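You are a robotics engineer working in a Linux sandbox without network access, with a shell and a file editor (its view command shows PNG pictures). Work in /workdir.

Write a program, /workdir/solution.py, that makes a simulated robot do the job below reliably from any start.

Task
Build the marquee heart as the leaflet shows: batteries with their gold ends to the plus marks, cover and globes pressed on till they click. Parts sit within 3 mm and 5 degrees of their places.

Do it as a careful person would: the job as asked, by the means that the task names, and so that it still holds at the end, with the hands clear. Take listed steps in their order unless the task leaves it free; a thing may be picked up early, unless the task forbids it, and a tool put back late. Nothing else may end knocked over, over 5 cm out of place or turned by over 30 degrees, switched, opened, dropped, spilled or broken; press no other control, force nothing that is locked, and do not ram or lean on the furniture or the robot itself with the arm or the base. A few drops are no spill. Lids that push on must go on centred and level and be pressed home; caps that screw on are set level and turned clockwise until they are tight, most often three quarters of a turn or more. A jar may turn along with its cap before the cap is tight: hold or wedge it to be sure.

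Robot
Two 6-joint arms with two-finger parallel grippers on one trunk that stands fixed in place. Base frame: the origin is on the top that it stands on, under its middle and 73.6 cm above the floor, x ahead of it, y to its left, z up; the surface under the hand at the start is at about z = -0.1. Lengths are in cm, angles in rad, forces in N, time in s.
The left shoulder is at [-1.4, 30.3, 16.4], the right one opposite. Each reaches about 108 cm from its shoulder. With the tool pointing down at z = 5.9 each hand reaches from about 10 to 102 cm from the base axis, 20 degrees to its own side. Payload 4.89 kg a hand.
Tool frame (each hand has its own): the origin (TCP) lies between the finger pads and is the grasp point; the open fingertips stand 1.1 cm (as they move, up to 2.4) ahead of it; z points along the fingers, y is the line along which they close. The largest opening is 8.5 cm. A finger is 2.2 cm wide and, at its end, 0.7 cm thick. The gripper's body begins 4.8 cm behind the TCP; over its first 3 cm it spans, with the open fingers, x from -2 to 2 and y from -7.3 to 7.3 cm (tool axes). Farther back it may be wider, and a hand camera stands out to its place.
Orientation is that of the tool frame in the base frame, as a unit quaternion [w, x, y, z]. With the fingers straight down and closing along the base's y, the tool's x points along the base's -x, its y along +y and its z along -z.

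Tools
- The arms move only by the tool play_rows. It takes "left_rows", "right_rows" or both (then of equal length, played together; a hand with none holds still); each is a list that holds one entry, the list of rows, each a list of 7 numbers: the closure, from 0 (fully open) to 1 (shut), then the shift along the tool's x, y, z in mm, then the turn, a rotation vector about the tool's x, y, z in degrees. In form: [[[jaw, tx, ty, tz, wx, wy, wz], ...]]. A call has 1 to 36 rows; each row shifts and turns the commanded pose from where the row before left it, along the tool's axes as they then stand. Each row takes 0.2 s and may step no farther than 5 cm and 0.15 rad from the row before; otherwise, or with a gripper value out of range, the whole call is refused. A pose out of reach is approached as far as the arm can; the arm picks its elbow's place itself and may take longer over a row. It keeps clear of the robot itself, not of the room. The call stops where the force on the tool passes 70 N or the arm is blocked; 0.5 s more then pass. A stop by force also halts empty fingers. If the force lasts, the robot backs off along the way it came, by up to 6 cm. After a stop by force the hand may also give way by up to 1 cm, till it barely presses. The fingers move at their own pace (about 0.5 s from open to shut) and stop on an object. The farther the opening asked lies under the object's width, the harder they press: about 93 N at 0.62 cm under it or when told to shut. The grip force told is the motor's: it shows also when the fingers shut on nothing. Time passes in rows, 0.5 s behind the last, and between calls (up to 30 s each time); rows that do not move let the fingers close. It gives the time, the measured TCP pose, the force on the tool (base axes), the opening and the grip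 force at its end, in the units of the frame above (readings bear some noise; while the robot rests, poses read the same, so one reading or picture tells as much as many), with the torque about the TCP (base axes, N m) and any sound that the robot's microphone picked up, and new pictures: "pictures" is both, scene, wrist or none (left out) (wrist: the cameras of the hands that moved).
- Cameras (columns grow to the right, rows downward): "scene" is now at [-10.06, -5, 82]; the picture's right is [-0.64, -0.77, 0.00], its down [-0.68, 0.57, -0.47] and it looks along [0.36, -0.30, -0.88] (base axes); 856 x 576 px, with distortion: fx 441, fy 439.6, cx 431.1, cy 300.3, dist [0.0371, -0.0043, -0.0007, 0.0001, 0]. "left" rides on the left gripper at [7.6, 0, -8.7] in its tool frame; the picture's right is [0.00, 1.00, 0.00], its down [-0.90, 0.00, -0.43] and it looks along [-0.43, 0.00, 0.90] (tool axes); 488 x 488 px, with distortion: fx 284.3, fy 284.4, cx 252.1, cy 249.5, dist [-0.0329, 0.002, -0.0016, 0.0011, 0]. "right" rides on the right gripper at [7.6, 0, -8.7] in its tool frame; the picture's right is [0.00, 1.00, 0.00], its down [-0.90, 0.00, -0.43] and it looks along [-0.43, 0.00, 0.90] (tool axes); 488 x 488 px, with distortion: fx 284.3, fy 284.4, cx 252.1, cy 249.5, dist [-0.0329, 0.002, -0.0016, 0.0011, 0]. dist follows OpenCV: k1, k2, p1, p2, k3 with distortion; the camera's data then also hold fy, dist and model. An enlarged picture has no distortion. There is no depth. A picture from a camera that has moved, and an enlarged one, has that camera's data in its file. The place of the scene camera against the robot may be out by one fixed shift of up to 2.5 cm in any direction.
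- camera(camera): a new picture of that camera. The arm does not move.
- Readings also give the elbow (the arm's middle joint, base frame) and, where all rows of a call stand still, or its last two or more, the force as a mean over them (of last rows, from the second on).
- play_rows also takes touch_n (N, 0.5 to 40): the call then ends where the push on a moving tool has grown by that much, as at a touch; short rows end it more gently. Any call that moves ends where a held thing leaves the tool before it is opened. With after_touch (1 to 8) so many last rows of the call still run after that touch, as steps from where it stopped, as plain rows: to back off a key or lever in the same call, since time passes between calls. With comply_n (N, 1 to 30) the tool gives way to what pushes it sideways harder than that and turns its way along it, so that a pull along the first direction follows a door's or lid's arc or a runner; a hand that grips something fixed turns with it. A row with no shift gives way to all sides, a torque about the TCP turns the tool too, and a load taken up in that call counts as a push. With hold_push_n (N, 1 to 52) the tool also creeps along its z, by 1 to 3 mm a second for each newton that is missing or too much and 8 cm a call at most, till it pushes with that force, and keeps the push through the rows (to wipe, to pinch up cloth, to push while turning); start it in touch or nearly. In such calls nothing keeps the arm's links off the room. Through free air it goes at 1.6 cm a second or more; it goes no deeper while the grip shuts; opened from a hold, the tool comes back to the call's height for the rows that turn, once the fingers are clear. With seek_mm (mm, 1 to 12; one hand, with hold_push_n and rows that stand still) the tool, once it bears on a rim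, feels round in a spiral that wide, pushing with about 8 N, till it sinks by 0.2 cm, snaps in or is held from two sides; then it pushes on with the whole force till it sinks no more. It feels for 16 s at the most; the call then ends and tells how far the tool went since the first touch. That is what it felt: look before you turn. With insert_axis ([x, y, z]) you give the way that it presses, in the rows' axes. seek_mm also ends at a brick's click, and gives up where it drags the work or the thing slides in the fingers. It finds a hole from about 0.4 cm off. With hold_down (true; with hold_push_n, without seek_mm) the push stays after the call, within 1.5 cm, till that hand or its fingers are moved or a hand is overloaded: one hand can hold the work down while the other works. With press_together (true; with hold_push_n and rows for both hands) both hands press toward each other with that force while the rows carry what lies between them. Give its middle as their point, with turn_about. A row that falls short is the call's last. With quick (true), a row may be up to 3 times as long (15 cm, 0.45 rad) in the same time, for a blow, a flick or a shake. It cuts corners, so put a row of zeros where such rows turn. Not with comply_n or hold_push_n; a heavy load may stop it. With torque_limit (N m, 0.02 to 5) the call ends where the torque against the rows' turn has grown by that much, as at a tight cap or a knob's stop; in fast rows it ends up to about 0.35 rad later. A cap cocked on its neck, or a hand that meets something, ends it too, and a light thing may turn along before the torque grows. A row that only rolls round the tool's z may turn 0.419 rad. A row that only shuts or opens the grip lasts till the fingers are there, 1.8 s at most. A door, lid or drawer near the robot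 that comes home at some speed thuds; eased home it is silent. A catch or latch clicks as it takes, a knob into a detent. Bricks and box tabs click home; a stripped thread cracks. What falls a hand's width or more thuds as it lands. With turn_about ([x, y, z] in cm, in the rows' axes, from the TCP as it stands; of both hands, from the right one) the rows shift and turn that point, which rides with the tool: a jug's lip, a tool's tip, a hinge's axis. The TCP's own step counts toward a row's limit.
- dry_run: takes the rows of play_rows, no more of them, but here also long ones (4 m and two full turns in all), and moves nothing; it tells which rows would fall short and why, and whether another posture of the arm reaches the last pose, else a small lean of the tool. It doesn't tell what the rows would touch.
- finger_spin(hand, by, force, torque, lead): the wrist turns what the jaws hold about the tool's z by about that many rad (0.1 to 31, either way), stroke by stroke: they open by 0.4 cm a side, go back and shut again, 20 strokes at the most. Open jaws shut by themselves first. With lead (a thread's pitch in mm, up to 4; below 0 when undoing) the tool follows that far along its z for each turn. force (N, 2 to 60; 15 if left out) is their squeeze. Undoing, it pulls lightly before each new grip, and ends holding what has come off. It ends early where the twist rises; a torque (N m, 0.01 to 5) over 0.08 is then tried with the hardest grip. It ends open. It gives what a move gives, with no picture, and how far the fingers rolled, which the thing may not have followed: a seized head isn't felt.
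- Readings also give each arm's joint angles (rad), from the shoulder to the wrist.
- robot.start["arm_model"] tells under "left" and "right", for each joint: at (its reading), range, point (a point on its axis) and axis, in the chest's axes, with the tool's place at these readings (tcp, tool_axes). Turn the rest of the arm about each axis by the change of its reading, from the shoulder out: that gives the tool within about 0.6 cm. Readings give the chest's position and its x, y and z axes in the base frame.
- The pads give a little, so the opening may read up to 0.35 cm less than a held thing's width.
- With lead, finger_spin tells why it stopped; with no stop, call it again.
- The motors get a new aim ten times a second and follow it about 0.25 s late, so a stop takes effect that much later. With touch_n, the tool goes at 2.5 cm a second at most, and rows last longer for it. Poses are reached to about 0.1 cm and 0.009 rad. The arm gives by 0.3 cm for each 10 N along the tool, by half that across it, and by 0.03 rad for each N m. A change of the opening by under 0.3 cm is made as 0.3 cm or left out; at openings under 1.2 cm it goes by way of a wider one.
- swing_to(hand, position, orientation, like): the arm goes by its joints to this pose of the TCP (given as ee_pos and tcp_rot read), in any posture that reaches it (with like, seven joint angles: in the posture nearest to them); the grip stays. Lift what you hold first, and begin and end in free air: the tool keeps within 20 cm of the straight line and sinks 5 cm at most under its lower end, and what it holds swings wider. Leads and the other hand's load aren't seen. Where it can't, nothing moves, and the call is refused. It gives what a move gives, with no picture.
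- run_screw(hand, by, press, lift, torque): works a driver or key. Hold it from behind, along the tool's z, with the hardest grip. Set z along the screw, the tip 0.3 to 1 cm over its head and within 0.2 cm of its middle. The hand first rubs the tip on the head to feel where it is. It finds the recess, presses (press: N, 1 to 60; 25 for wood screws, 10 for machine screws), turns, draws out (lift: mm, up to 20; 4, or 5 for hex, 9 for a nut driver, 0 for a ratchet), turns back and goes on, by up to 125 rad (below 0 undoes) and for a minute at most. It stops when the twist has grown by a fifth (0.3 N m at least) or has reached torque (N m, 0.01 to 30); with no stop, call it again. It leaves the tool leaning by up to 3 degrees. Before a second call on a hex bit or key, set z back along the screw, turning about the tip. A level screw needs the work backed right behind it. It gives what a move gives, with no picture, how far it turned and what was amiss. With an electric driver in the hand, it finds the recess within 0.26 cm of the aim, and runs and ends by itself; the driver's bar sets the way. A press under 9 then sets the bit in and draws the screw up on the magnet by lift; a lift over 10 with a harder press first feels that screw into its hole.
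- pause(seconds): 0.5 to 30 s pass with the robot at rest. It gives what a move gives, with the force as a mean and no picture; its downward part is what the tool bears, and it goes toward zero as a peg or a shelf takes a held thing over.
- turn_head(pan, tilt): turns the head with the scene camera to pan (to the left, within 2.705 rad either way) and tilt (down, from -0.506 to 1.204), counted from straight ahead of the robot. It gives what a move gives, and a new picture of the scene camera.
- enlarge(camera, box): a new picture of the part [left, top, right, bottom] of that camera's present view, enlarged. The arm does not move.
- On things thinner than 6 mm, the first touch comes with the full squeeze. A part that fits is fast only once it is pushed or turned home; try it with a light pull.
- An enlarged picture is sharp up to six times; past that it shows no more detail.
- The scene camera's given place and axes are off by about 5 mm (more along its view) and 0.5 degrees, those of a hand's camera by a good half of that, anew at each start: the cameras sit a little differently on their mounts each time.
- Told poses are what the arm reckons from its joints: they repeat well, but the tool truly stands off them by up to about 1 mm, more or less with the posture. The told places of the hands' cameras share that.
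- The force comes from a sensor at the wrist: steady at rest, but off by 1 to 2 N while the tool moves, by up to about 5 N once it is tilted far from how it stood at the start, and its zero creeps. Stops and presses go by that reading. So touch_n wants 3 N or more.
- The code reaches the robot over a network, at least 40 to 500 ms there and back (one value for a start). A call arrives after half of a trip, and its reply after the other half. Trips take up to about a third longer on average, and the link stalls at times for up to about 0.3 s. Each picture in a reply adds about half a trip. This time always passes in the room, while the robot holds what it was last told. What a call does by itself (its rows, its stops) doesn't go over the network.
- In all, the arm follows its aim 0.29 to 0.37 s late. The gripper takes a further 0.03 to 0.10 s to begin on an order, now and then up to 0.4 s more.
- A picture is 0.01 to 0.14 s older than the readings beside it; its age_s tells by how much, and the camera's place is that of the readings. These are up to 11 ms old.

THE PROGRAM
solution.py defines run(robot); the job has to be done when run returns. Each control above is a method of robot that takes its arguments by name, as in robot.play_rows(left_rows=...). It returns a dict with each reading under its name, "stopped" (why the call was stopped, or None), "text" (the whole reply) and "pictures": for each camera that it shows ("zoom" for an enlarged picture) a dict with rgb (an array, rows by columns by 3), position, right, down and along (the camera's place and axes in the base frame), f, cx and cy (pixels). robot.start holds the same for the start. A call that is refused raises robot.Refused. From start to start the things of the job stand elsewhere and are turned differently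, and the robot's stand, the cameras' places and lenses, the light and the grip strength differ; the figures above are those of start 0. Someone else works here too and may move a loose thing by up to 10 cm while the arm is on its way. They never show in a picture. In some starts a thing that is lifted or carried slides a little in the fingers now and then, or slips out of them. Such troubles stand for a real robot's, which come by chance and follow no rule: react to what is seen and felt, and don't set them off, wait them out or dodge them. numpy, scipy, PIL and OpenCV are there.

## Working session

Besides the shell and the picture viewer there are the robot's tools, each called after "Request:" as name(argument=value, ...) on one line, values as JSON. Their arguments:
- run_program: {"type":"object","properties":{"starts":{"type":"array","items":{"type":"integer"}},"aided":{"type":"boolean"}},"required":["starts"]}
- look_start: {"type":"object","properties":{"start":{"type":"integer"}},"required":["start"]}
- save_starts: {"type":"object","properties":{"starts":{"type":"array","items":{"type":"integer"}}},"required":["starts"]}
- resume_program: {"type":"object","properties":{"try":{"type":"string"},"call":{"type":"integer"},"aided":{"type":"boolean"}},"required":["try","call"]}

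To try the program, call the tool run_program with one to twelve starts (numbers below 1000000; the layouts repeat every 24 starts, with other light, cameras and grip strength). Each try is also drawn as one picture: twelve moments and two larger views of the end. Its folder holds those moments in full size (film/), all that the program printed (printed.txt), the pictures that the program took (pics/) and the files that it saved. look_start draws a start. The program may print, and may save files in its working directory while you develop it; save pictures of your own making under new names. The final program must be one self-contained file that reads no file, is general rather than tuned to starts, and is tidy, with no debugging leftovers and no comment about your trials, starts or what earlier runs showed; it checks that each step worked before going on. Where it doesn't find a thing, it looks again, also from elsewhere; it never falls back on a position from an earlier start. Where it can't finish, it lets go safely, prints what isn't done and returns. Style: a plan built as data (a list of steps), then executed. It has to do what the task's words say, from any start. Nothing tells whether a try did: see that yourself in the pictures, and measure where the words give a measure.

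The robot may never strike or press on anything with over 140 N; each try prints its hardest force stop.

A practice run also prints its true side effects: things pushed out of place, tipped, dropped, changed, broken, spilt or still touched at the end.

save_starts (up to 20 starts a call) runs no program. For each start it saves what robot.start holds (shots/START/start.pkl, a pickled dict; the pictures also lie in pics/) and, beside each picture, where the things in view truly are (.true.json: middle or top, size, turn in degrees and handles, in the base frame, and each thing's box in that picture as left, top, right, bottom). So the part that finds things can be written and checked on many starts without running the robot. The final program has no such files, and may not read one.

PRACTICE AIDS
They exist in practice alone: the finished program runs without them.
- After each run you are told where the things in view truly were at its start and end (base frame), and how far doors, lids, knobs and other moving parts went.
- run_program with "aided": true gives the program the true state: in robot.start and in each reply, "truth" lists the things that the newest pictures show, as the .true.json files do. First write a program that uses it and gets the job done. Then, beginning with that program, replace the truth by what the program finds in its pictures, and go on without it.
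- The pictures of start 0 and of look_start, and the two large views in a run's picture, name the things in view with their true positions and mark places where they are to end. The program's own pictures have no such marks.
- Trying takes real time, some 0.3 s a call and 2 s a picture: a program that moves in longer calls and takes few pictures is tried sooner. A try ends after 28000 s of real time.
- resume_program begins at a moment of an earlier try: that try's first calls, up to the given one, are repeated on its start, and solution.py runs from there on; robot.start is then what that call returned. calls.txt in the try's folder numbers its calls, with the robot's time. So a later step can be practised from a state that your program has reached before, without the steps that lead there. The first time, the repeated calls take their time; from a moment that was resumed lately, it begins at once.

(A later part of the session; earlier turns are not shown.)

Request:
run_program(starts=[71,61,48,49,50,51,52,53,54,56,57,64])

```text
start 71: the program ran to its end; ended at 1595 s after 1153 calls; force stops 0; side effects: none; picture: runs/026_start71/film.png
truly, at the start (base frame, cm): heart face middle [29.6, -16.8, 2.4], turned -143.0 degrees; battery middle [40.5, -63.0, 1.1], turned -94.0 degrees; battery cover middle [14.0, -79.2, 0.9], turned 117.0 degrees; bulb globe middle [25.8, -84.1, 1.4], turned -143.0 degrees; bulb globe middle [44.7, -57.4, 1.4], turned -149.0 degrees; bulb globe middle [28.9, -61.9, 1.4], turned 163.0 degrees; bulb globe middle [48.5, -77.3, 0.7], turned -171.0 degrees; bulb globe middle [37.1, -67.8, 1.4], turned -90.0 degrees; bulb globe middle [33.4, -90.8, 0.5], turned -85.0 degrees; bulb globe middle [33.8, -82.0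, 1.4], turned -157.0 degrees; bulb globe middle [40.7, -87.0, 1.4], turned -22.0 degrees; bulb globe middle [25.8, -78.8, 1.4], turned -175.0 degrees; bulb globe middle [34.2, -62.5, 1.4], turned -147.0 degrees
truly, at the end (base frame, cm): heart face middle [31.1, -17.9, 2.4], turned -143.0 degrees; battery middle [12.2, -50.3, 0.2], turned 101.0 degrees; battery middle [22.5, -73.4, 1.1], turned -63.0 degrees; battery cover middle [15.6, -80.3, 0.9], turned 118.0 degrees; bulb globe middle [27.4, -85.2, 1.4], turned 131.0 degrees; bulb globe middle [46.3, -58.6, 1.4], turned -60.0 degrees; bulb globe middle [30.6, -62.6, 1.4], turned 73.0 degrees; bulb globe middle [48.5, -77.3, 0.7], turned -171.0 degrees; bulb globe middle [38.7, -68.9, 1.4], turned -3.0 degrees; bulb globe middle [33.4, -90.8, 0.5], turned -85.0 degrees; bulb globe middle [35.4, -83.1, 1.4], turned -68.0 degrees; bulb globe middle [42.4, -87.8, 1.4], turned 68.0 degrees; bulb globe middle [27.3, -79.5, 1.4], turned 95.0 degrees; bulb globe middle [35.8, -63.7, 1.4], turned -58.0 degrees; blue shorts middle [12.5, 17.0, 2.7], its own corners (two of the hem, then the upper outer ends) [[8.1, 18.5, -0.4], [8.7, 5.8, -0.4], [19.6, 4.8, 0.1], [22.6, 17.8, -0.2]], the middle of its top edge [14.7, 9.1, -0.4], 19% lying open
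battery 2: the fingers did not close on the battery
freeing the hand: the right arm stopped short: out of reach
freeing the hand: the right arm stopped short: out of reach
battery 2: no battery lies where one was seen
battery 2: the right arm stopped short: stopped in row 8 (right hand): the arm was blocked (arm near the robot's body); the commanded pose is now the measured one
battery 2: the right arm stopped short: stopped in row 8 (right hand): the arm was blocked (arm near the robot's body); the commanded pose is now the measured one
battery 2: the right arm stopped short: stopped in row 8 (right hand): the arm was blocked (arm near the robot's body); the commanded pose is now the measured one
battery 2: no battery lies where one was seen
battery 2: the right arm stopped short: stopped in row 4 (right hand): the arm was blocked (arm near the robot's body); the commanded pose is now the measured one
battery 2: the right arm stopped short: stopped in row 5 (right hand): the arm was blocked (arm near the robot's body); the commanded pose is now the measured one
battery 2: the battery does not go into its seat
battery 2: the battery does not go into its seat
battery 2: the battery does not go into its seat
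battery 2: the battery does not go into its seat
battery 2: the battery does not go into its seat
battery 2: the battery does not go into its seat
battery 2: the battery does not go into its seat
battery 2: the battery does not go into its seat
battery 2: the battery does not go into its seat
battery 2: the battery does not go into its seat
battery 2: the battery does not go into its seat
battery 2: the battery does not go into its seat
Not done: battery 2, the cover, the face, white globe 1, white globe 2, white globe 3, white globe 4, white globe 5, yellow globe 1, yellow globe 2, yellow globe 3, yellow globe 4, yellow globe 5
END calls 1153 t 1595 cpu 90

start 61: the program ran to its end; ended at 1030 s after 725 calls; force stops 0; side effects: none; picture: runs/026_start61/film.png
truly, at the start (base frame, cm): heart face middle [26.9, -19.6, 2.5], turned -129.0 degrees; battery middle [15.6, -66.9, 1.5], turned 141.0 degrees; battery middle [27.4, -63.6, 1.5], turned -171.0 degrees; battery cover middle [14.9, -82.1, 1.2], turned -29.0 degrees; bulb globe middle [23.9, -78.1, 1.8], turned -4.0 degrees; bulb globe middle [41.4, -67.2, 1.8], turned 149.0 degrees; bulb globe middle [45.0, -45.1, 1.8], turned -85.0 degrees; bulb globe middle [45.9, -79.2, 1.1], turned -36.0 degrees; bulb globe middle [28.5, -67.7, 1.8], turned 109.0 degrees; bulb globe middle [35.2, -72.9, 1.8], turned -39.0 degrees; bulb globe middle [42.2, -91.2, 1.8], turned -96.0 degrees; bulb globe middle [37.3, -96.0, 0.8], turned 162.0 degrees; bulb globe middle [25.3, -92.2, 0.9], turned -131.0 degrees; bulb globe middle [36.3, -66.2, 1.8], turned 81.0 degrees; blue shorts middle [13.6, 14.6, 3.0], its own corners (two of the hem, then the upper outer ends) [[9.2, 16.3, 0.0],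 [9.5, 3.5, 0.0], [20.4, 2.3, 0.5], [23.7, 15.1, 0.1]], the middle of its top edge [15.6, 6.7, 0.0], 19% lying open
truly, at the end (base frame, cm): heart face middle [30.6, -48.9, 5.5], turned -94.0 degrees; bulb globe middle [27.0, -52.6, 6.0], turned 52.0 degrees; bulb globe middle [38.7, -54.2, 6.0], turned -153.0 degrees; bulb globe middle [35.8, -58.6, 6.0], turned 97.0 degrees; bulb globe middle [31.9, -40.9, 6.0], turned -51.0 degrees; bulb globe middle [27.6, -44.6, 6.0], turned -91.0 degrees; bulb globe middle [30.8, -56.9, 6.0], turned 60.0 degrees; bulb globe middle [37.1, -39.9, 6.0], turned -85.0 degrees; bulb globe middle [39.4, -44.7, 6.0], turned -59.0 degrees; bulb globe middle [36.1, -49.2, 6.0], turned -82.0 degrees; bulb globe middle [23.3, -48.3, 6.0], turned -33.0 degrees; blue shorts middle [13.6, 14.6, 3.0], its own corners (two of the hem, then the upper outer ends) [[9.2, 16.3, 0.0], [9.5, 3.5, 0.0], [20.4, 2.3, 0.5], [23.7, 15.1, 0.1]], the middle of its top edge [15.6, 6.7, 0.0], 19% lying open
The marquee heart is built.
END calls 725 t 1030 cpu 80

start 48: the simulator could not run this start; take another

start 49: the program ran to its end; ended at 1329 s after 819 calls; force stops 0; side effects: none; picture: runs/026_start49/film.png
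truly, at the start (base frame, cm): heart face middle [30.3, -12.3, 1.9], turned -7.0 degrees; battery middle [13.9, -81.6, 0.4], turned -172.0 degrees; battery middle [39.0, -66.3, 0.7], turned 0.0 degrees; battery cover middle [17.0, -75.2, 0.5], turned 61.0 degrees; bulb globe middle [31.2, -72.7, 1.0], turned -37.0 degrees; bulb globe middle [46.3, -39.7, 1.0], turned 169.0 degrees; bulb globe middle [45.5, -66.0, 1.0], turned 8.0 degrees; bulb globe middle [38.8, -91.6, 0.1], turned 164.0 degrees; bulb globe middle [30.3, -67.2, 1.0], turned 53.0 degrees; bulb globe middle [39.1, -80.4, 1.0], turned -172.0 degrees; bulb globe middle [44.7, -72.4, 1.0], turned 155.0 degrees; bulb globe middle [40.8, -86.4, 1.0], turned 161.0 degrees; bulb globe middle [30.8, -60.5, 1.0], turned -163.0 degrees; heart shell middle [32.3, -45.2, 2.4], turned -91.0 degrees; project board middle [32.0, -45.2, 0.1], turned -91.0 degrees; marquee heart leaflet middle [60.0, -45.6, 12.4], turned -91.0 degrees
truly, at the end (base frame, cm): heart face middle [32.6, -45.2, 4.8], turned -92.0 degrees; bulb globe middle [37.9, -45.4, 5.2], turned -112.0 degrees; bulb globe middle [25.1, -45.0, 5.2], turned 20.0 degrees; bulb globe middle [29.0, -49.2, 5.2], turned 28.0 degrees; bulb globe middle [41.0, -40.7, 5.2], turned -87.0 degrees; bulb globe middle [38.0, -54.7, 5.2], turned 76.0 degrees; bulb globe middle [33.4, -37.2, 5.3], turned -54.0 degrees; bulb globe middle [29.2, -41.1, 5.2], turned 66.0 degrees; bulb globe middle [40.7, -50.2, 5.2], turned -121.0 degrees; bulb globe middle [38.5, -36.0, 5.2], turned -91.0 degrees; bulb globe middle [32.9, -53.3, 5.2], turned 66.0 degrees; blue shorts middle [12.3, 17.2, 2.3], its own corners (two of the hem, then the upper outer ends) [[7.8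, 18.7, -0.8], [8.7, 6.0, -0.8], [19.6, 5.3, -0.3], [22.4, 18.3, -0.6]], the middle of its top edge [14.6, 9.5, -0.8], 19% lying open
The marquee heart is built.
END calls 819 t 1329 cpu 108

start 50: the program ran to its end; ended at 982 s after 704 calls; force stops 0; side effects: none; picture: runs/026_start50/film.png
truly, at the start (base frame, cm): heart face middle [32.6, -12.4, 2.5], turned -179.0 degrees; battery middle [18.8, -66.8, 0.5], turned -134.0 degrees; battery middle [37.6, -58.7, 1.4], turned -176.0 degrees; battery cover middle [35.3, -66.3, 1.4], turned 72.0 degrees; bulb globe middle [43.7, -80.4, 1.7], turned -102.0 degrees; bulb globe middle [49.0, -57.1, 1.7], turned -155.0 degrees; bulb globe middle [51.6, -65.1, 1.9], turned -84.0 degrees; bulb globe middle [57.4, -73.7, 1.7], turned 164.0 degrees; bulb globe middle [55.2, -54.7, 1.7], turned 168.0 degrees; bulb globe middle [56.2, -79.7, 1.7], turned 179.0 degrees; bulb globe middle [39.1, -81.6, 1.7], turned -140.0 degrees; bulb globe middle [58.6, -69.8, 1.7], turned -86.0 degrees; bulb globe middle [50.8, -87.2, 0.7], turned -71.0 degrees; bulb globe middle [54.8, -45.3, 1.7], turned -143.0 degrees
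truly, at the end (base frame, cm): heart face middle [40.8, -43.2, 5.4], turned -85.0 degrees; bulb globe middle [46.3, -42.8, 5.9], turned -86.0 degrees; bulb globe middle [42.2, -51.2, 5.9], turned -114.0 degrees; bulb globe middle [37.9, -47.6, 5.9], turned -110.0 degrees; bulb globe middle [40.8, -35.2, 5.9], turned -83.0 degrees; bulb globe middle [37.2, -39.6, 5.9], turned -63.0 degrees; bulb globe middle [48.8, -37.8, 5.9], turned 146.0 degrees; bulb globe middle [47.5, -52.1, 5.9], turned 125.0 degrees; bulb globe middle [49.6, -47.2, 5.9], turned -113.0 degrees; bulb globe middle [45.8, -33.4, 5.9], turned -67.0 degrees; bulb globe middle [33.5, -43.9, 5.9], turned -24.0 degrees; blue shorts middle [13.3, 16.2, 2.9], its own corners (two of the hem, then the upper outer ends) [[8.7, 17.1, -0.1], [11.1, 4.6, -0.1], [22.0, 5.2, 0.4], [23.2, 18.4, 0.0]], the middle of its top edge [16.6, 8.7, -0.1], 19% lying open
the face: the right arm stopped short: stopped in row 11 (right hand): the held thing left the tool; the commanded pose is now the measured one
yellow globe 1: no yellow globe lies where one was seen
The marquee heart is built.
END calls 704 t 982 cpu 88

start 51: the program ran to its end; ended at 1217 s after 858 calls; force stops 0; side effects: none; picture: runs/026_start51/film.png
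truly, at the start (base frame, cm): heart face middle [36.8, 45.3, 1.8], turned -8.0 degrees; battery middle [23.3, -28.2, 0.8], turned -142.0 degrees; battery middle [47.5, -8.3, 0.8], turned 91.0 degrees; battery cover middle [16.5, -16.1, 0.2], turned -54.0 degrees; bulb globe middle [34.2, -24.5, 1.1], turned -31.0 degrees; bulb globe middle [36.3, -7.8, 1.4], turned -89.0 degrees; bulb globe middle [32.3, -12.2, 1.1], turned 39.0 degrees; bulb globe middle [34.3, -29.1, 1.1], turned -28.0 degrees; bulb globe middle [32.3, -6.1, 1.1], turned -10.0 degrees; bulb globe middle [44.5, -35.7, 0.2], turned -167.0 degrees; bulb globe middle [42.7, -16.7, 1.1], turned 24.0 degrees; bulb globe middle [38.9, -26.9, 1.1], turned -94.0 degrees; bulb globe middle [47.3, -21.9, 1.1], turned 4.0 degrees; bulb globe middle [41.6, -6.6, 1.1], turned -26.0 degrees; marquee heart leaflet middle [60.8, 10.1, 12.4], turned -89.0 degrees; heart shell middle [34.3, 9.7, 2.5], turned -89.0 degrees
truly, at the end (base frame, cm): heart face middle [34.5, 9.8, 4.9], turned -89.0 degrees; battery middle [34.0, 9.8, 1.6], turned -89.0 degrees; bulb globe middle [23.1, -0.7, 1.1], turned 142.0 degrees; bulb globe middle [36.4, -7.8, 1.4], turned -89.0 degrees; bulb globe middle [31.1, 13.7, 5.3], turned -75.0 degrees; bulb globe middle [34.3, -29.1, 1.1], turned -28.0 degrees; bulb globe middle [31.2, 5.7, 5.3], turned 63.0 degrees; bulb globe middle [44.5, -35.7, 0.2], turned -167.0 degrees; bulb globe middle [42.7, -16.7, 1.1], turned 24.0 degrees; bulb globe middle [38.9, -26.9, 1.1], turned -94.0 degrees; bulb globe middle [40.0, 9.9, 5.3], turned -114.0 degrees; bulb globe middle [41.6, -6.6, 1.1], turned -27.0 degrees; blue shorts middle [11.7, 71.2, 2.4], its own corners (two of the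 hem, then the upper outer ends) [[7.2, 72.5, -0.7], [8.6, 59.8, -0.7], [19.5, 59.6, -0.2], [21.7, 72.7, -0.5]], the middle of its top edge [14.4, 63.6, -0.7], 19% lying open
the cover: no cover lies where one was seen
Not done: white globe 4, white globe 5, yellow globe 1, yellow globe 2, yellow globe 3, yellow globe 4, yellow globe 5
END calls 858 t 1216 cpu 143

start 52: the program ran to its end; ended at 867 s after 542 calls; force stops 0; side effects: none; picture: runs/026_start52/film.png
truly, at the start (base frame, cm): heart face middle [32.4, -13.1, 2.0], turned -7.0 degrees; battery middle [13.1, -84.3, 0.8], turned 51.0 degrees; battery middle [26.4, -67.9, 0.8], turned -166.0 degrees; battery cover middle [16.4, -76.1, 0.6], turned 41.0 degrees; bulb globe middle [41.3, -98.8, 0.3], turned -76.0 degrees; bulb globe middle [43.8, -46.1, 1.1], turned 78.0 degrees; bulb globe middle [25.2, -61.2, 1.1], turned 111.0 degrees; bulb globe middle [42.6, -83.1, 1.1], turned 47.0 degrees; bulb globe middle [42.2, -66.6, 1.1], turned 82.0 degrees; bulb globe middle [42.6, -74.2, 1.1], turned 96.0 degrees; bulb globe middle [36.4, -93.4, 0.3], turned 121.0 degrees; bulb globe middle [32.2, -85.2, 1.2], turned 1.0 degrees; bulb globe middle [35.2, -71.5, 1.1], turned 56.0 degrees; bulb globe middle [38.2, -63.0, 1.1], turned 4.0 degrees
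truly, at the end (base frame, cm): heart face middle [32.4, -13.1, 2.0], turned -7.0 degrees; battery middle [30.0, -46.6, 1.6], turned -93.0 degrees; battery middle [40.2, -30.2, 0.8], turned 19.0 degrees; battery cover middle [16.4, -76.1, 0.6], turned 41.0 degrees; bulb globe middle [41.3, -98.8, 0.3], turned -76.0 degrees; bulb globe middle [43.8, -46.1, 1.1], turned 78.0 degrees; bulb globe middle [25.2, -61.2, 1.1], turned 111.0 degrees; bulb globe middle [42.6, -83.1, 1.1], turned 47.0 degrees; bulb globe middle [42.2, -66.6, 1.1], turned 82.0 degrees; bulb globe middle [42.6, -74.2, 1.1], turned 96.0 degrees; bulb globe middle [36.4, -93.4, 0.3], turned 121.0 degrees; bulb globe middle [32.2, -85.2, 1.2], turned 1.0 degrees; bulb globe middle [35.2, -71.5, 1.1], turned 56.0 degrees; bulb globe middle [38.2, -63.0, 1.1], turned 4.0 degrees; blue shorts middle [12.7, 16.4, 2.4], its own corners (two of the hem, then the upper outer ends) [[8.3, 18.1, -0.6], [8.8, 5.3, -0.6], [19.6, 4.2, -0.2], [22.8, 17.1, -0.5]], the middle of its top edge [14.8, 8.6, -0.6], 19% lying open
battery 1: no battery lies where one was seen
Not done: battery 2, the cover, the face, white globe 1, white globe 2, white globe 3, white globe 4, white globe 5, yellow globe 1, yellow globe 2, yellow globe 3, yellow globe 4, yellow globe 5
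END calls 542 t 867 cpu 95

start 53: the program ran to its end; ended at 1020 s after 610 calls; force stops 0; side effects: none; picture: runs/026_start53/film.png
truly, at the start (base frame, cm): heart face middle [36.3, -10.8, 2.9], turned -106.0 degrees; battery middle [24.5, -65.0, 0.7], turned 14.0 degrees; battery middle [44.8, -63.4, 1.6], turned 2.0 degrees; battery cover middle [26.7, -52.6, 1.3], turned 20.0 degrees; bulb globe middle [56.2, -69.0, 1.9], turned -87.0 degrees; bulb globe middle [48.3, -59.1, 1.9], turned 100.0 degrees; bulb globe middle [57.4, -57.3, 1.9], turned -179.0 degrees; bulb globe middle [56.2, -42.4, 1.9], turned -173.0 degrees; bulb globe middle [49.7, -69.6, 1.9], turned 125.0 degrees; bulb globe middle [43.5, -77.6, 1.9], turned 54.0 degrees; bulb globe middle [51.5, -85.1, 1.0], turned -95.0 degrees; bulb globe middle [46.6, -81.9, 1.9], turned 169.0 degrees; bulb globe middle [53.0, -26.4, 1.9], turned 8.0 degrees; marquee heart leaflet middle [68.9, -39.3, 13.3], turned -84.0 degrees
truly, at the end (base frame, cm): heart face middle [42.7, -42.0, 5.7], turned -84.0 degrees; bulb globe middle [48.1, -41.5, 6.1], turned -82.0 degrees; bulb globe middle [35.3, -42.9, 6.1], turned -17.0 degrees; bulb globe middle [38.9, -38.5, 6.1], turned -66.0 degrees; bulb globe middle [42.5, -34.0, 6.1], turned -78.0 degrees; bulb globe middle [39.8, -46.4, 6.1], turned 30.0 degrees; bulb globe middle [51.5, -45.9, 6.1], turned -150.0 degrees; bulb globe middle [49.4, -50.8, 6.1], turned 131.0 degrees; bulb globe middle [50.5, -36.5, 6.1], turned 131.0 degrees; bulb globe middle [47.4, -32.2, 6.1], turned -130.0 degrees; bulb globe middle [44.2, -50.0, 6.1], turned 74.0 degrees; blue shorts middle [14.4, 17.1, 3.2], its own corners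 (two of the hem, then the upper outer ends) [[9.8, 18.0, 0.1], [12.4, 5.5, 0.1], [23.3, 6.2, 0.6], [24.3, 19.5, 0.3]], the middle of its top edge [17.8, 9.7, 0.1], 18% lying open
The marquee heart is built.
END calls 610 t 1020 cpu 64

start 54: the program ran to its end; ended at 934 s after 644 calls; force stops 0; side effects: none; picture: runs/026_start54/film.png
truly, at the start (base frame, cm): heart face middle [34.4, 46.4, 2.2], turned 94.0 degrees; battery middle [25.2, -26.3, 1.3], turned -3.0 degrees; battery middle [25.8, -5.1, 1.3], turned -26.0 degrees; battery cover middle [15.6, -12.3, 0.8], turned -36.0 degrees; bulb globe middle [45.6, -38.2, 0.7], turned -103.0 degrees; bulb globe middle [32.0, -4.4, 1.6], turned -115.0 degrees; bulb globe middle [39.7, -8.3, 1.6], turned -130.0 degrees; bulb globe middle [47.5, -18.2, 1.6], turned -26.0 degrees; bulb globe middle [46.8, -10.9, 1.6], turned -13.0 degrees; bulb globe middle [29.7, -17.6, 1.6], turned -37.0 degrees; bulb globe middle [33.4, -12.6, 1.6], turned -51.0 degrees; bulb globe middle [36.1, -21.3, 1.6], turned 108.0 degrees; bulb globe middle [30.9, -22.8, 1.6], turned -54.0 degrees; bulb globe middle [44.3, -6.5, 1.6], turned 109.0 degrees; marquee heart leaflet middle [59.6, 12.1, 12.9], turned -90.0 degrees; heart shell middle [32.8, 10.4, 2.9], turned -89.0 degrees
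truly, at the end (base frame, cm): heart face middle [32.8, 10.6, 5.3], turned -91.0 degrees; bulb globe middle [38.7, 19.8, 5.8], turned -114.0 degrees; bulb globe middle [25.5, 10.6, 5.8], turned 5.0 degrees; bulb globe middle [29.4, 6.5, 5.8], turned 69.0 degrees; bulb globe middle [47.4, -18.4, 1.6], turned -116.0 degrees; bulb globe middle [38.3, 10.5, 5.8], turned 168.0 degrees; bulb globe middle [29.8, -17.4, 1.6], turned 52.0 degrees; bulb globe middle [29.5, 14.6, 5.8], turned -39.0 degrees; bulb globe middle [36.3, -21.1, 1.6], turned 19.0 degrees; bulb globe middle [38.5, 1.1, 5.8], turned 113.0 degrees; bulb globe middle [39.9, -2.6, 1.7], turned 71.0 degrees; blue shorts middle [10.2, 72.0, 2.8], its own corners (two of the hem, then the upper outer ends) [[5.7, 73.3, -0.2], [7.2, 60.6, -0.2], [18.1, 60.3, 0.3], [20.3, 73.4, -0.1]], the middle of its top edge [12.9, 64.3, -0.2], 19% lying open
 is no free spot for the yellow globe
freeing the hand: there is no free spot for the yellow globe
freeing the hand: there is no free spot for the yellow globe
freeing the hand: there is no free spot for the yellow globe
yellow globe 2: there is no free spot for the yellow globe
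freeing the hand: there is no free spot for the yellow globe
freeing the hand: there is no free spot for the yellow globe
freeing the hand: there is no free spot for the yellow globe
yellow globe 2: there is no free spot for the yellow globe
freeing the hand: there is no free spot for the yellow globe
freeing the hand: there is no free spot for the yellow globe
freeing the hand: there is no free spot for the yellow globe
yellow globe 2: there is no free spot for the yellow globe
freeing the hand: there is no free spot for the yellow globe
freeing the hand: there is no free spot for the yellow globe
freeing the hand: there is no free spot for the yellow globe
yellow globe 2: there is no free spot for the yellow globe
freeing the hand: there is no free spot for the yellow globe
freeing the hand: there is no free spot for the yellow globe
freeing the hand: there is no free spot for the yellow globe
yellow globe 2: there is no free spot for the yellow globe
freeing the hand: there is no free spot for the yellow globe
freeing the hand: there is no free spot for the yellow globe
freeing the hand: there is no free spot for the yellow globe
yellow globe 2: there is no free spot for the yellow globe
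freeing the hand: there is no free spot for the yellow globe
freeing the hand: there is no free spot for the yellow globe
freeing the hand: there is no free spot for the yellow globe
yellow globe 2: there is no free spot for the yellow globe
freeing the hand: there is no free spot for the yellow globe
freeing the hand: there is no free spot for the yellow globe
freeing the hand: there is no free spot for the yellow globe
yellow globe 2: there is no free spot for the yellow globe
freeing the hand: there is no free spot for the yellow globe
freeing the hand: there is no free spot for the yellow globe
freeing the hand: there is no free spot for the yellow globe
yellow globe 2: there is no free spot for the yellow globe
freeing the hand: there is no free spot for the yellow globe
freeing the hand: there is no free spot for the yellow globe
freeing the hand: there is no free spot for the yellow globe
Not done: yellow globe 2, yellow globe 3, yellow globe 4, yellow globe 5
END calls 644 t 934 cpu 145

start 56: the program ran to its end; ended at 1340 s after 907 calls; force stops 0; side effects: none; picture: runs/026_start56/film.png
truly, at the start (base frame, cm): heart face middle [29.8, -9.2, 2.0], turned -114.0 degrees; battery middle [21.0, -74.4, 0.9], turned -69.0 degrees; battery middle [28.1, -60.7, 0.9], turned -91.0 degrees; battery cover middle [29.3, -76.3, 0.7], turned 131.0 degrees; bulb globe middle [56.1, -75.9, 0.3], turned -134.0 degrees; bulb globe middle [48.9, -33.8, 1.2], turned -115.0 degrees; bulb globe middle [48.7, -62.8, 1.2], turned 153.0 degrees; bulb globe middle [38.3, -59.7, 1.2], turned 131.0 degrees; bulb globe middle [36.9, -75.9, 1.2], turned -20.0 degrees; bulb globe middle [45.1, -79.6, 1.2], turned 169.0 degrees; bulb globe middle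 [40.4, -70.5, 1.2], turned -63.0 degrees; bulb globe middle [45.4, -84.8, 0.4], turned 135.0 degrees; bulb globe middle [31.9, -58.5, 1.2], turned 151.0 degrees
truly, at the end (base frame, cm): heart face middle [35.3, -41.4, 5.0], turned -91.0 degrees; bulb globe middle [41.3, -32.1, 5.4], turned 94.0 degrees; bulb globe middle [35.9, -49.5, 5.4], turned 75.0 degrees; bulb globe middle [32.0, -45.4, 5.4], turned 54.0 degrees; bulb globe middle [43.7, -46.3, 5.4], turned -112.0 degrees; bulb globe middle [32.1, -37.4, 5.4], turned -42.0 degrees; bulb globe middle [43.8, -36.8, 5.4], turned 136.0 degrees; bulb globe middle [40.8, -41.5, 5.4], turned -88.0 degrees; bulb globe middle [36.1, -33.4, 5.4], turned -48.0 degrees; bulb globe middle [41.0, -50.8, 5.4], turned -128.0 degrees; bulb globe middle [28.0, -41.3, 5.4], turned 21.0 degrees; blue shorts middle [14.4, 20.9, 2.5], its own corners (two of the hem, then the upper outer ends) [[9.9, 22.3, -0.6], [11.0, 9.6, -0.6], [21.9, 9.0, -0.1], [24.5, 22.0, -0.4]], the middle of its top edge [16.8, 13.1, -0.6], 19% lying open
The marquee heart is built.
END calls 907 t 1340 cpu 65

start 57: the program ran to its end; ended at 977 s after 744 calls; force stops 0; side effects: none; picture: runs/026_start57/film.png
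truly, at the start (base frame, cm): heart face middle [32.4, -15.4, 2.5], turned -81.0 degrees; battery middle [15.4, -78.2, 1.3], turned -30.0 degrees; battery middle [25.1, -61.2, 1.3], turned -94.0 degrees; battery cover middle [16.3, -69.5, 1.0], turned 66.0 degrees; bulb globe middle [44.3, -74.7, 1.6], turned 159.0 degrees; bulb globe middle [35.7, -61.4, 1.6], turned 141.0 degrees; bulb globe middle [40.7, -64.0, 1.6], turned -52.0 degrees; bulb globe middle [30.7, -79.3, 1.6], turned 152.0 degrees; bulb globe middle [28.6, -63.2, 1.6], turned -176.0 degrees; bulb globe middle [37.8, -71.0, 1.6], turned -180.0 degrees; bulb globe middle [43.6, -78.9, 1.6], turned 77.0 degrees; bulb globe middle [26.3, -79.4, 1.6], turned 130.0 degrees; bulb globe middle [26.4, -67.8, 1.6], turned 65.0 degrees; bulb globe middle [41.8, -58.7, 1.6], turned -146.0 degrees; heart shell middle [33.2, -42.3, 2.9], turned -94.0 degrees; project board middle [32.9, -42.2, 0.7], turned -94.0 degrees
truly, at the end (base frame, cm): heart face middle [33.3, -42.3, 5.3], turned -94.0 degrees; bulb globe middle [30.2, -38.1, 5.8], turned -41.0 degrees; bulb globe middle [33.5, -50.4, 5.8], turned 71.0 degrees; bulb globe middle [38.5, -52.0, 5.8], turned 71.0 degrees; bulb globe middle [41.4, -47.6, 5.8], turned -123.0 degrees; bulb globe middle [39.7, -33.4, 5.8], turned -88.0 degrees; bulb globe middle [34.5, -34.3, 5.8], turned -59.0 degrees; bulb globe middle [38.8, -42.7, 5.8], turned -87.0 degrees; bulb globe middle [42.0, -38.1, 5.8], turned 117.0 degrees; bulb globe middle [29.7, -46.1, 5.8], turned 35.0 degrees; bulb globe middle [26.0, -41.8, 5.8], turned -19.0 degrees; blue shorts middle [15.9, 21.0, 2.8], its own corners (two of the hem, then the upper outer ends) [[11.5, 22.6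, -0.2], [11.9, 9.9, -0.2], [22.7, 8.7, 0.2], [26.0, 21.6, -0.1]], the middle of its top edge [17.9, 13.1, -0.2], 19% lying open
The marquee heart is built.
END calls 744 t 977 cpu 66

start 64: the program ran to its end; ended at 1276 s after 871 calls; force stops 0; side effects: none; picture: runs/026_start64/film.png
truly, at the start (base frame, cm): heart face middle [36.8, 33.1, 2.7], turned -88.0 degrees; battery middle [23.4, -17.1, 1.4], turned 139.0 degrees; battery middle [51.5, -0.2, 1.4], turned -108.0 degrees; battery cover middle [27.8, -30.0, 1.2], turned 164.0 degrees; bulb globe middle [52.0, -32.7, 1.7], turned 73.0 degrees; bulb globe middle [51.8, -7.1, 1.7], turned 2.0 degrees; bulb globe middle [43.7, -14.0, 1.7], turned -6.0 degrees; bulb globe middle [36.2, -20.9, 1.7], turned 20.0 degrees; bulb globe middle [35.2, -14.5, 1.7], turned 22.0 degrees; bulb globe middle [47.5, -33.4, 2.0], turned -88.0 degrees; bulb globe middle [53.8, -41.1, 0.8], turned 35.0 degrees; bulb globe middle [35.3, -34.3, 1.7], turned -73.0 degrees; bulb globe middle [52.0, -28.0, 1.7], turned 98.0 degrees; bulb globe middle [51.4, -15.2, 1.7], turned -69.0 degrees; marquee heart leaflet middle [64.5, 4.6, 13.1], turned -87.0 degrees; heart shell middle [37.6, 4.7, 3.1], turned -88.0 degrees
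truly, at the end (base frame, cm): heart face middle [37.8, 4.8, 5.5], turned -88.0 degrees; battery middle [37.2, 4.7, 2.2], turned -88.0 degrees; bulb globe middle [43.8, -4.5, 5.9], turned 84.0 degrees; bulb globe middle [30.4, 4.6, 5.9], turned 7.0 degrees; bulb globe middle [34.3, 8.7, 5.9], turned -79.0 degrees; bulb globe middle [38.2, 12.8, 5.9], turned -88.0 degrees; bulb globe middle [34.5, 0.7, 5.9], turned 119.0 degrees; bulb globe middle [46.0, 9.7, 5.9], turned -12.0 degrees; bulb globe middle [43.3, 14.2, 5.9], turned 43.0 degrees; bulb globe middle [46.3, 0.2, 5.9], turned 176.0 degrees; bulb globe middle [43.2, 4.9, 5.9], turned -157.0 degrees; bulb globe middle [38.7, -3.3, 5.9], turned 81.0 degrees; blue shorts middle [14.1, 65.9, 3.0], its own corners (two of the hem, then the upper outer ends) [[9.6, 67.1, 0.0], [11.2, 54.4, 0.0], [22.1, 54.3, 0.4], [24.2, 67.5, 0.1]], the middle of its top edge [16.9, 58.2, -0.1], 19% lying open
The marquee heart is built.
END calls 871 t 1276 cpu 72
```

```bash
cd /workdir; sed -n '/== battery 2/,$p' runs/026_start52/log.txt | cut -c1-150 | head -24; echo; sed -n '/== white globe 4/,$p' runs/026_start51/log.txt | cut -c1-150 | grep -v " pick " | head -24; echo; sed -n '/== yellow globe 2/,$p' runs/026_start54/log.txt | cut -c1-150 | head -14
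```

```text
== battery 2 call 81 t 120 cpu 13
  135 survey b[-2, -2]? w[-6, -15] w[3, -13]? b[1, 25]? y[12, 1] w[12, -19] y[13, -27] y[8, -16] b[-3, -21] w[6, -24] c[-13, -30] y[3, -38] c[-20, 10]
  139 study battery 0.84 at [ -3.42 -21.46   0.64] moved [-0.12  0.04 -0.1 ] 1.1deg tilt 90
  139 study battery 0.71 at [ -3.43 -21.46   0.65] moved [-0.01 -0.    0.01] 0.1deg tilt 90
  143 grip right yaw -166 lean -0 roll 0 w 1.43 open 2.63 cost 1.00
  144 pick battery 0.87 at [ -3.45 -21.48   0.67] moved [-0.02 -0.02  0.02] 0.1deg tilt 90
  150 check_grip battery 1.00 at [0.   0.01 1.93] moved [0.   0.01 0.  ] 0.0deg tilt 89
  150 SET DOWN
  159 study battery 0.93 at [ -3.88 -31.06   0.63] moved [ 0.11 -0.   -0.12] 1.1deg tilt 90
  163 grip right yaw -61 lean 0 roll 0 w 1.43 open 2.63 cost 1.00
  164 pick battery 0.80 at [ -3.86 -31.07   0.65] moved [ 0.02 -0.01  0.02] 0.1deg tilt 90
  170 check_grip battery 0.94 at [0.05 0.02 1.91] moved [ 0.05  0.02 -0.02] 0.6deg tilt 90
  170 SET DOWN
  179 study battery 0.48 at [ -3.78 -30.88   0.72] moved [-0.27 -0.09 -0.03] 5.0deg tilt 94
  179 study battery 0.95 at [ -4.06 -31.05   0.61] moved [-0.28 -0.17 -0.11] 4.9deg tilt 91
  183 grip right yaw -61 lean 1 roll 0 w 1.43 open 2.63 cost 1.00
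  184 pick battery 0.75 at [ -4.02 -31.08   0.69] moved [ 0.03 -0.03  0.08] 0.8deg tilt 90
  190 check_grip battery 0.97 at [-0.06  0.01  1.87] moved [-0.06  0.01 -0.04] 0.1deg tilt 90
  190 SET DOWN
  199 study battery 0.62 at [ -3.9  -31.01   0.96] moved [-0.21 -0.1   0.21] 6.8deg tilt 96
  199 study battery 0.92 at [ -3.99 -31.09   0.64] moved [-0.09 -0.07 -0.32] 5.9deg tilt 90
  203 grip right yaw -61 lean 0 roll 0 w 1.43 open 2.63 cost 1.00
  204 pick battery 0.70 at [ -3.96 -31.11   0.66] moved [ 0.03 -0.02  0.02] 0.1deg tilt 90
  210 check_grip battery 0.91 at [-0.02  0.01  1.92] moved [-0.02  0.01 -0.01] 0.1deg tilt 90

== white globe 4 call 455 t 626 cpu 49
  458 study white globe 0.99 at [ -1.61 -34.44   1.01] moved [0.   0.   0.01] 16.4deg tilt 90
  463 grip right yaw -106 lean 18 roll 0 w 2.15 open 3.35 cost 2.34
  470 check_grip white globe 0.94 at [-0.17  0.    1.79] moved [0.01 0.   0.01] 0.7deg tilt 90
  470 SET DOWN
  480 study white globe 1.00 at [-12.05 -10.19   1.03] moved [0.   0.   0.02] 3.9deg tilt 90
  484 grip right yaw 67 lean 35 roll 0 w 2.15 open 3.35 cost 2.06
  491 check_grip white globe 0.94 at [-0.41 -0.    1.85] moved [-0.   -0.    0.01] 1.0deg tilt 90
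  491 SET DOWN
  500 study white globe 1.00 at [-12.11 -10.     1.  ] moved [-0.   -0.    0.02] 5.0deg tilt 91
  504 grip right yaw 66 lean 35 roll 0 w 2.15 open 3.35 cost 2.07
  511 check_grip white globe 0.92 at [-0.38 -0.01  1.87] moved [ 0.02 -0.01  0.03] 1.0deg tilt 89
  511 SET DOWN
  520 study white globe 1.00 at [-12.12 -10.13   0.99] moved [-0.   -0.    0.02] 3.6deg tilt 90
  524 grip right yaw 67 lean 35 roll 0 w 2.15 open 3.35 cost 2.06
  531 check_grip white globe 0.91 at [-0.42 -0.    1.83] moved [-0.02 -0.   -0.01] 1.0deg tilt 89
  531 SET DOWN
  540 study white globe 1.00 at [-12.1  -10.08   1.02] moved [ 0.   -0.    0.02] 4.5deg tilt 91
  544 grip right yaw 66 lean 35 roll 0 w 2.15 open 3.35 cost 2.06
  551 check_grip white globe 0.89 at [-0.41 -0.01  1.84] moved [-0.01 -0.01  0.  ] 0.4deg tilt 90
  551 SET DOWN
  560 study white globe 1.00 at [-12.09 -10.13   1.01] moved [-0.    0.    0.02] 3.3deg tilt 90
  564 grip right yaw 67 lean 35 roll 0 w 2.15 open 3.35 cost 2.06
  571 check_grip white globe 0.97 at [-0.41 -0.01  1.84] moved [-0.01 -0.01  0.  ] 0.1deg tilt 89

== yellow globe 2 call 558 t 761 cpu 57
  561 study yellow globe 0.26 at [ 10.66 -17.22   1.51] moved [-0.28 -0.01  0.18] 35.9deg tilt 115
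  561 study yellow globe 0.32 at [ 10.54 -17.18   1.24] moved [-0.12  0.04 -0.27] 15.1deg tilt 101
yellow globe 2: no yellow globe lies where one was seen
  569 study yellow globe 0.99 at [  6.12 -12.83   1.01] moved [-0.   -0.    0.01] 13.1deg tilt 91
  574 grip right yaw -59 lean 56 roll 0 w 3.18 open 4.38 cost 7.72
  575 pick yellow globe 0.96 at [  6.14 -12.84   1.01] moved [ 0.01 -0.01 -0.  ] 0.4deg tilt 90
  581 check_grip yellow globe 0.30 at [-0.46 -0.01  1.75] moved [ 0.   -0.01 -0.  ] 1.7deg tilt 90
  581 check_grip yellow globe 0.74 at [ 1.42  0.05 -0.66] moved [ 1.88  0.06 -2.41] 64.2deg tilt 31
  581 SET DOWN
yellow globe 2: there is no free spot for the yellow globe
  583 SET DOWN
freeing the hand: there is no free spot for the yellow globe
  584 SET DOWN
```

```bash
cd /workdir && sed -n '/== battery 2/,$p' runs/026_start71/log.txt | sed 's/\["right joints allow.*//' | cut -c1-290 | grep -v "^battery 2: the right arm" | head -52
```

```text
== battery 2 call 77 t 135 cpu 11
  81 study battery 0.87 at [-18.29  -8.1   -0.19] moved [ 0.02 -0.14 -0.01] 2.9deg tilt 90
   [call 84 dry_run] ["right hand would fall short: row 5 (row 5: the arm would meet the robot's body; short by 0.9 cm and 0.052 rad; no clear posture reaches the last pose from here; it does with the tool turned by [0.192, 0.017, -0.192] rad about the "]
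   [call 85 dry_run] ["right hand would fall short: row 5 (row 5: the arm would meet the robot's body; short by 0.7 cm and 0.052 rad; no clear posture reaches the last pose from here; it does with the tool turned by [0.192, 0.017, -0.192] rad about the "]
   [call 86 dry_run] ["right hand would fall short: row 5 (row 5: the arm would meet the robot's body; short by 0.7 cm and 0.052 rad; no clear posture reaches the last pose from here; it does with the tool turned by [0.192, 0.017, -0.192] rad about the "]
   [call 87 dry_run] ["right hand would fall short: row 7 (row 7: the arm would meet the robot's body; short by 1.0 cm and 0.0 rad; no clear posture reaches the last pose from here; it does with the tool turned by [0.192, 0.017, -0.192] rad about the ba"]
   [call 88 dry_run] ["right hand would fall short: row 7 (row 7: the arm would meet the robot's body; short by 1.0 cm and 0.0 rad; no clear posture reaches the last pose from here; it does with the tool turned by [0.192, 0.017, -0.192] rad about the ba"]
   [call 89 dry_run] ["right hand would fall short: row 7 (row 7: the arm would meet the robot's body; short by 1.0 cm and 0.0 rad; no clear posture reaches the last pose from here; it does with the tool turned by [0.192, 0.017, -0.192] rad about the ba"]
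   [call 90 dry_run] ["right hand would fall short: row 7 (row 7: the arm would meet the robot's body; short by 1.3 cm and 0.0 rad; no clear posture reaches the last pose from here; it does with the tool turned by [0.192, 0.017, -0.192] rad about the ba"]
   [call 91 dry_run] ["right hand would fall short: row 7 (row 7: the arm would meet the robot's body; short by 1.2 cm and 0.0 rad; no clear posture reaches the last pose from here; it does with the tool turned by [0.192, 0.017, -0.192] rad about the ba"]
   [call 92 dry_run] ["right hand would fall short: row 7 (row 7: the arm would meet the robot's body; short by 1.3 cm and 0.0 rad; no clear posture reaches the last pose from here; it does with the tool turned by [0.192, 0.017, -0.192] rad about the ba"]
   [call 93 dry_run] ["right hand would fall short: row 7 (row 7: the arm would meet the robot's body; short by 1.5 cm and 0.0 rad; no clear posture reaches the last pose from here; it does with the tool turned by [0.192, 0.017, -0.192] rad about the ba"]
   [call 94 dry_run] ["right hand would fall short: row 7 (row 7: the arm would meet the robot's body; short by 1.5 cm and 0.0 rad; no clear posture reaches the last pose from here; it does with the tool turned by [0.192, 0.017, -0.192] rad about the ba"]
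   [call 95 dry_run] ["right hand would fall short: row 7 (row 7: the arm would meet the robot's body; short by 1.5 cm and 0.0 rad; no clear posture reaches the last pose from here; it does with the tool turned by [0.192, 0.017, -0.192] rad about the ba"]
   [call 96 dry_run] ["right hand would fall short: row 7 (row 7: the arm would meet the robot's body; short by 1.9 cm and 0.0 rad; no clear posture reaches the last pose from here; it does with the tool turned by [0.192, 0.017, -0.192] rad about the ba"]
   [call 97 dry_run] ["right hand would fall short: row 7 (row 7: the arm would meet the robot's body; short by 1.9 cm and 0.0 rad; no clear posture reaches the last pose from here; it does with the tool turned by [0.192, 0.017, -0.192] rad about the ba"]
   [call 98 dry_run] ["right hand would fall short: row 7 (row 7: the arm would meet the robot's body; short by 1.9 cm and 0.0 rad; no clear posture reaches the last pose from here; it does with the tool turned by [0.192, 0.017, -0.192] rad about the ba"]
   [call 99 dry_run] ["right hand would fall short: row 7 (row 7: the arm would meet the robot's body; short by 2.1 cm and 0.0 rad; no clear posture reaches the last pose from here; it does with the tool turned by [0.192, 0.017, -0.192] rad about the ba"]
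   [call 100 dry_run] ["right hand would fall short: row 7 (row 7: the arm would meet the robot's body; short by 2.1 cm and 0.0 rad; no clear posture reaches the last pose from here; it does with the tool turned by [0.192, 0.017, -0.192] rad about the ba"]
   [call 101 dry_run] ["right hand would fall short: row 7 (row 7: the arm would meet the robot's body; short by 2.1 cm and 0.0 rad; no clear posture reaches the last pose from here; it does with the tool turned by [0.192, 0.017, -0.192] rad about the ba"]
   [call 102 dry_run] ["right hand would fall short: row 5 (row 5: the arm would meet the robot's body; short by 0.7 cm and 0.087 rad; no clear posture reaches the last pose from here; it does with the tool turned by [0.192, 0.017, -0.192] rad about the "]
   [call 103 dry_run] ["right hand would fall short: row 5 (row 5: the arm would meet the robot's body; short by 0.7 cm and 0.087 rad; no clear posture reaches the last pose from here; it does with the tool turned by [0.192, 0.017, -0.192] rad about the "]
   [call 104 dry_run] ["right hand would fall short: row 7 (row 7: the arm would meet the robot's body; short by 1.5 cm and 0.0 rad; no clear posture reaches the last pose from here; it does with the tool turned by [0.192, 0.017, -0.192] rad about the ba"]
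   [call 105 dry_run] ["right hand would fall short: row 7 (row 7: the arm would meet the robot's body; short by 1.5 cm and 0.0 rad; no clear posture reaches the last pose from here; it does with the tool turned by [0.192, 0.017, -0.192] rad about the ba"]
   [call 106 dry_run] ["right hand would fall short: row 7 (row 7: the arm would meet the robot's body; short by 1.5 cm and 0.0 rad; no clear posture reaches the last pose from here; it does with the tool turned by [0.192, 0.017, -0.192] rad about the ba"]
   [call 107 dry_run] ["right hand would fall short: row 5 (row 5: the arm would meet the robot's body; short by 0.9 cm and 0.035 rad; no clear posture reaches the last pose from here; it does with the tool turned by [0.192, 0.017, -0.192] rad about the "]
   [call 108 dry_run] ["right hand would fall short: row 5 (row 5: the arm would meet the robot's body; short by 0.9 cm and 0.035 rad; no clear posture reaches the last pose from here; it does with the tool turned by [0.192, 0.017, -0.192] rad about the "]
   [call 109 dry_run] ["right hand would fall short: row 5 (row 5: the arm would meet the robot's body; short by 0.9 cm and 0.052 rad; no clear posture reaches the last pose from here; it does with the tool turned by [0.192, 0.017, -0.192] rad about the "]
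   [call 110 dry_run] ["right hand would fall short: row 7 (row 7: the arm would meet the robot's body; short by 1.5 cm and 0.0 rad; no clear posture reaches the last pose from here; it does with the tool turned by [0.192, 0.017, -0.192] rad about the ba"]
   [call 111 dry_run] ["right hand would fall short: row 7 (row 7: the arm would meet the robot's body; short by 1.5 cm and 0.0 rad; no clear posture reaches the last pose from here; it does with the tool turned by [0.192, 0.017, -0.192] rad about the ba"]
   [call 112 dry_run] ["right hand would fall short: row 7 (row 7: the arm would meet the robot's body; short by 1.5 cm and 0.0 rad; no clear posture reaches the last pose from here; it does with the tool turned by [0.192, 0.017, -0.192] rad about the ba"]
   [call 113 dry_run] ["right hand would fall short: row 5 (row 5: the arm would meet the robot's body; short by 0.9 cm and 0.035 rad; no clear posture reaches the last pose from here; it does with the tool turned by [0.192, 0.017, -0.192] rad about the "]
   [call 114 dry_run] ["right hand would fall short: row 5 (row 5: the arm would meet the robot's body; short by 0.9 cm and 0.035 rad; no clear posture reaches the last pose from here; it does with the tool turned by [0.192, 0.017, -0.192] rad about the "]
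   [call 115 dry_run] ["right hand would fall short: row 5 (row 5: the arm would meet the robot's body; short by 0.9 cm and 0.052 rad; no clear posture reaches the last pose from here; it does with the tool turned by [0.192, 0.017, -0.192] rad about the "]
   [call 116 dry_run] ["right hand would fall short: row 7 (row 7: the arm would meet the robot's body; short by 1.5 cm and 0.0 rad; no clear posture reaches the last pose from here; it does with the tool turned by [0.192, 0.017, -0.192] rad about the ba"]
   [call 117 dry_run] ["right hand would fall short: row 7 (row 7: the arm would meet the robot's body; short by 1.5 cm and 0.0 rad; no clear posture reaches the last pose from here; it does with the tool turned by [0.192, 0.017, -0.192] rad about the ba"]
   [call 118 dry_run] ["right hand would fall short: row 7 (row 7: the arm would meet the robot's body; short by 1.5 cm and 0.0 rad; no clear posture reaches the last pose from here; it does with the tool turned by [0.192, 0.017, -0.192] rad about the ba"]
   [call 119 dry_run] ["right hand would fall short: row 7 (row 7: the arm would meet the robot's body; short by 1.0 cm and 0.0 rad; no clear posture reaches the last pose from here; it does with the tool turned by [0.192, 0.017, -0.192] rad about the ba"]
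   [call 120 dry_run] ["right hand would fall short: row 7 (row 7: the arm would meet the robot's body; short by 1.0 cm and 0.0 rad; no clear posture reaches the last pose from here; it does with the tool turned by [0.192, 0.017, -0.192] rad about the ba"]
   [call 121 dry_run] ["right hand would fall short: row 7 (row 7: the arm would meet the robot's body; short by 1.0 cm and 0.0 rad; no clear posture reaches the last pose from here; it does with the tool turned by [0.192, 0.017, -0.192] rad about the ba"]
   [call 122 dry_run] ["right hand would fall short: row 7 (row 7: the arm would meet the robot's body; short by 1.0 cm and 0.0 rad; no clear posture reaches the last pose from here; it does with the tool turned by [0.192, 0.017, -0.192] rad about the ba"]
   [call 123 dry_run] ["right hand would fall short: row 7 (row 7: the arm would meet the robot's body; short by 1.2 cm and 0.0 rad; no clear posture reaches the last pose from here; it does with the tool turned by [0.192, 0.017, -0.192] rad about the ba"]
   [call 124 dry_run] ["right hand would fall short: row 7 (row 7: the arm would meet the robot's body; short by 1.0 cm and 0.0 rad; no clear posture reaches the last pose from here; it does with the tool turned by [0.192, 0.017, -0.192] rad about the ba"]
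   [call 125 dry_run] ["right hand would fall short: row 7 (row 7: the arm would meet the robot's body; short by 1.3 cm and 0.0 rad; no clear posture reaches the last pose from here; it does with the tool turned by [0.192, 0.017, -0.192] rad about the ba"]
   [call 126 dry_run] ["right hand would fall short: row 7 (row 7: the arm would meet the robot's body; short by 1.3 cm and 0.0 rad; no clear posture reaches the last pose from here; it does with the tool turned by [0.192, 0.017, -0.192] rad about the ba"]
   [call 127 dry_run] ["right hand would fall short: row 7 (row 7: the arm would meet the robot's body; short by 1.3 cm and 0.0 rad; no clear posture reaches the last pose from here; it does with the tool turned by [0.192, 0.017, -0.192] rad about the ba"]
   [call 128 dry_run] ["right hand would fall short: row 7 (row 7: the arm would meet the robot's body; short by 1.1 cm and 0.0 rad; no clear posture reaches the last pose from here; it does with the tool turned by [0.192, 0.017, -0.192] rad about the ba"]
   [call 129 dry_run] ["right hand would fall short: row 7 (row 7: the arm would meet the robot's body; short by 0.9 cm and 0.0 rad; no clear posture reaches the last pose from here; it does with the tool turned by [0.192, 0.017, -0.192] rad about the ba"]
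   [call 130 dry_run] ["right hand would fall short: row 7 (row 7: the arm would meet the robot's body; short by 1.1 cm and 0.0 rad; no clear posture reaches the last pose from here; it does with the tool turned by [0.192, 0.017, -0.192] rad about the ba"]
   [call 131 dry_run] ["right hand would fall short: row 7 (row 7: the arm would meet the robot's body; short by 1.1 cm and 0.0 rad; no clear posture reaches the last pose from here; it does with the tool turned by [0.192, 0.017, -0.192] rad about the ba"]
   [call 132 dry_run] ["right hand would fall short: row 7 (row 7: the arm would meet the robot's body; short by 1.1 cm and 0.0 rad; no clear posture reaches the last pose from here; it does with the tool turned by [0.192, 0.017, -0.192] rad about the ba"]
   [call 133 dry_run] ["right hand would fall short: row 7 (row 7: the arm would meet the robot's body; short by 1.1 cm and 0.0 rad; no clear posture reaches the last pose from here; it does with the tool turned by [0.192, 0.017, -0.192] rad about the ba"]
```

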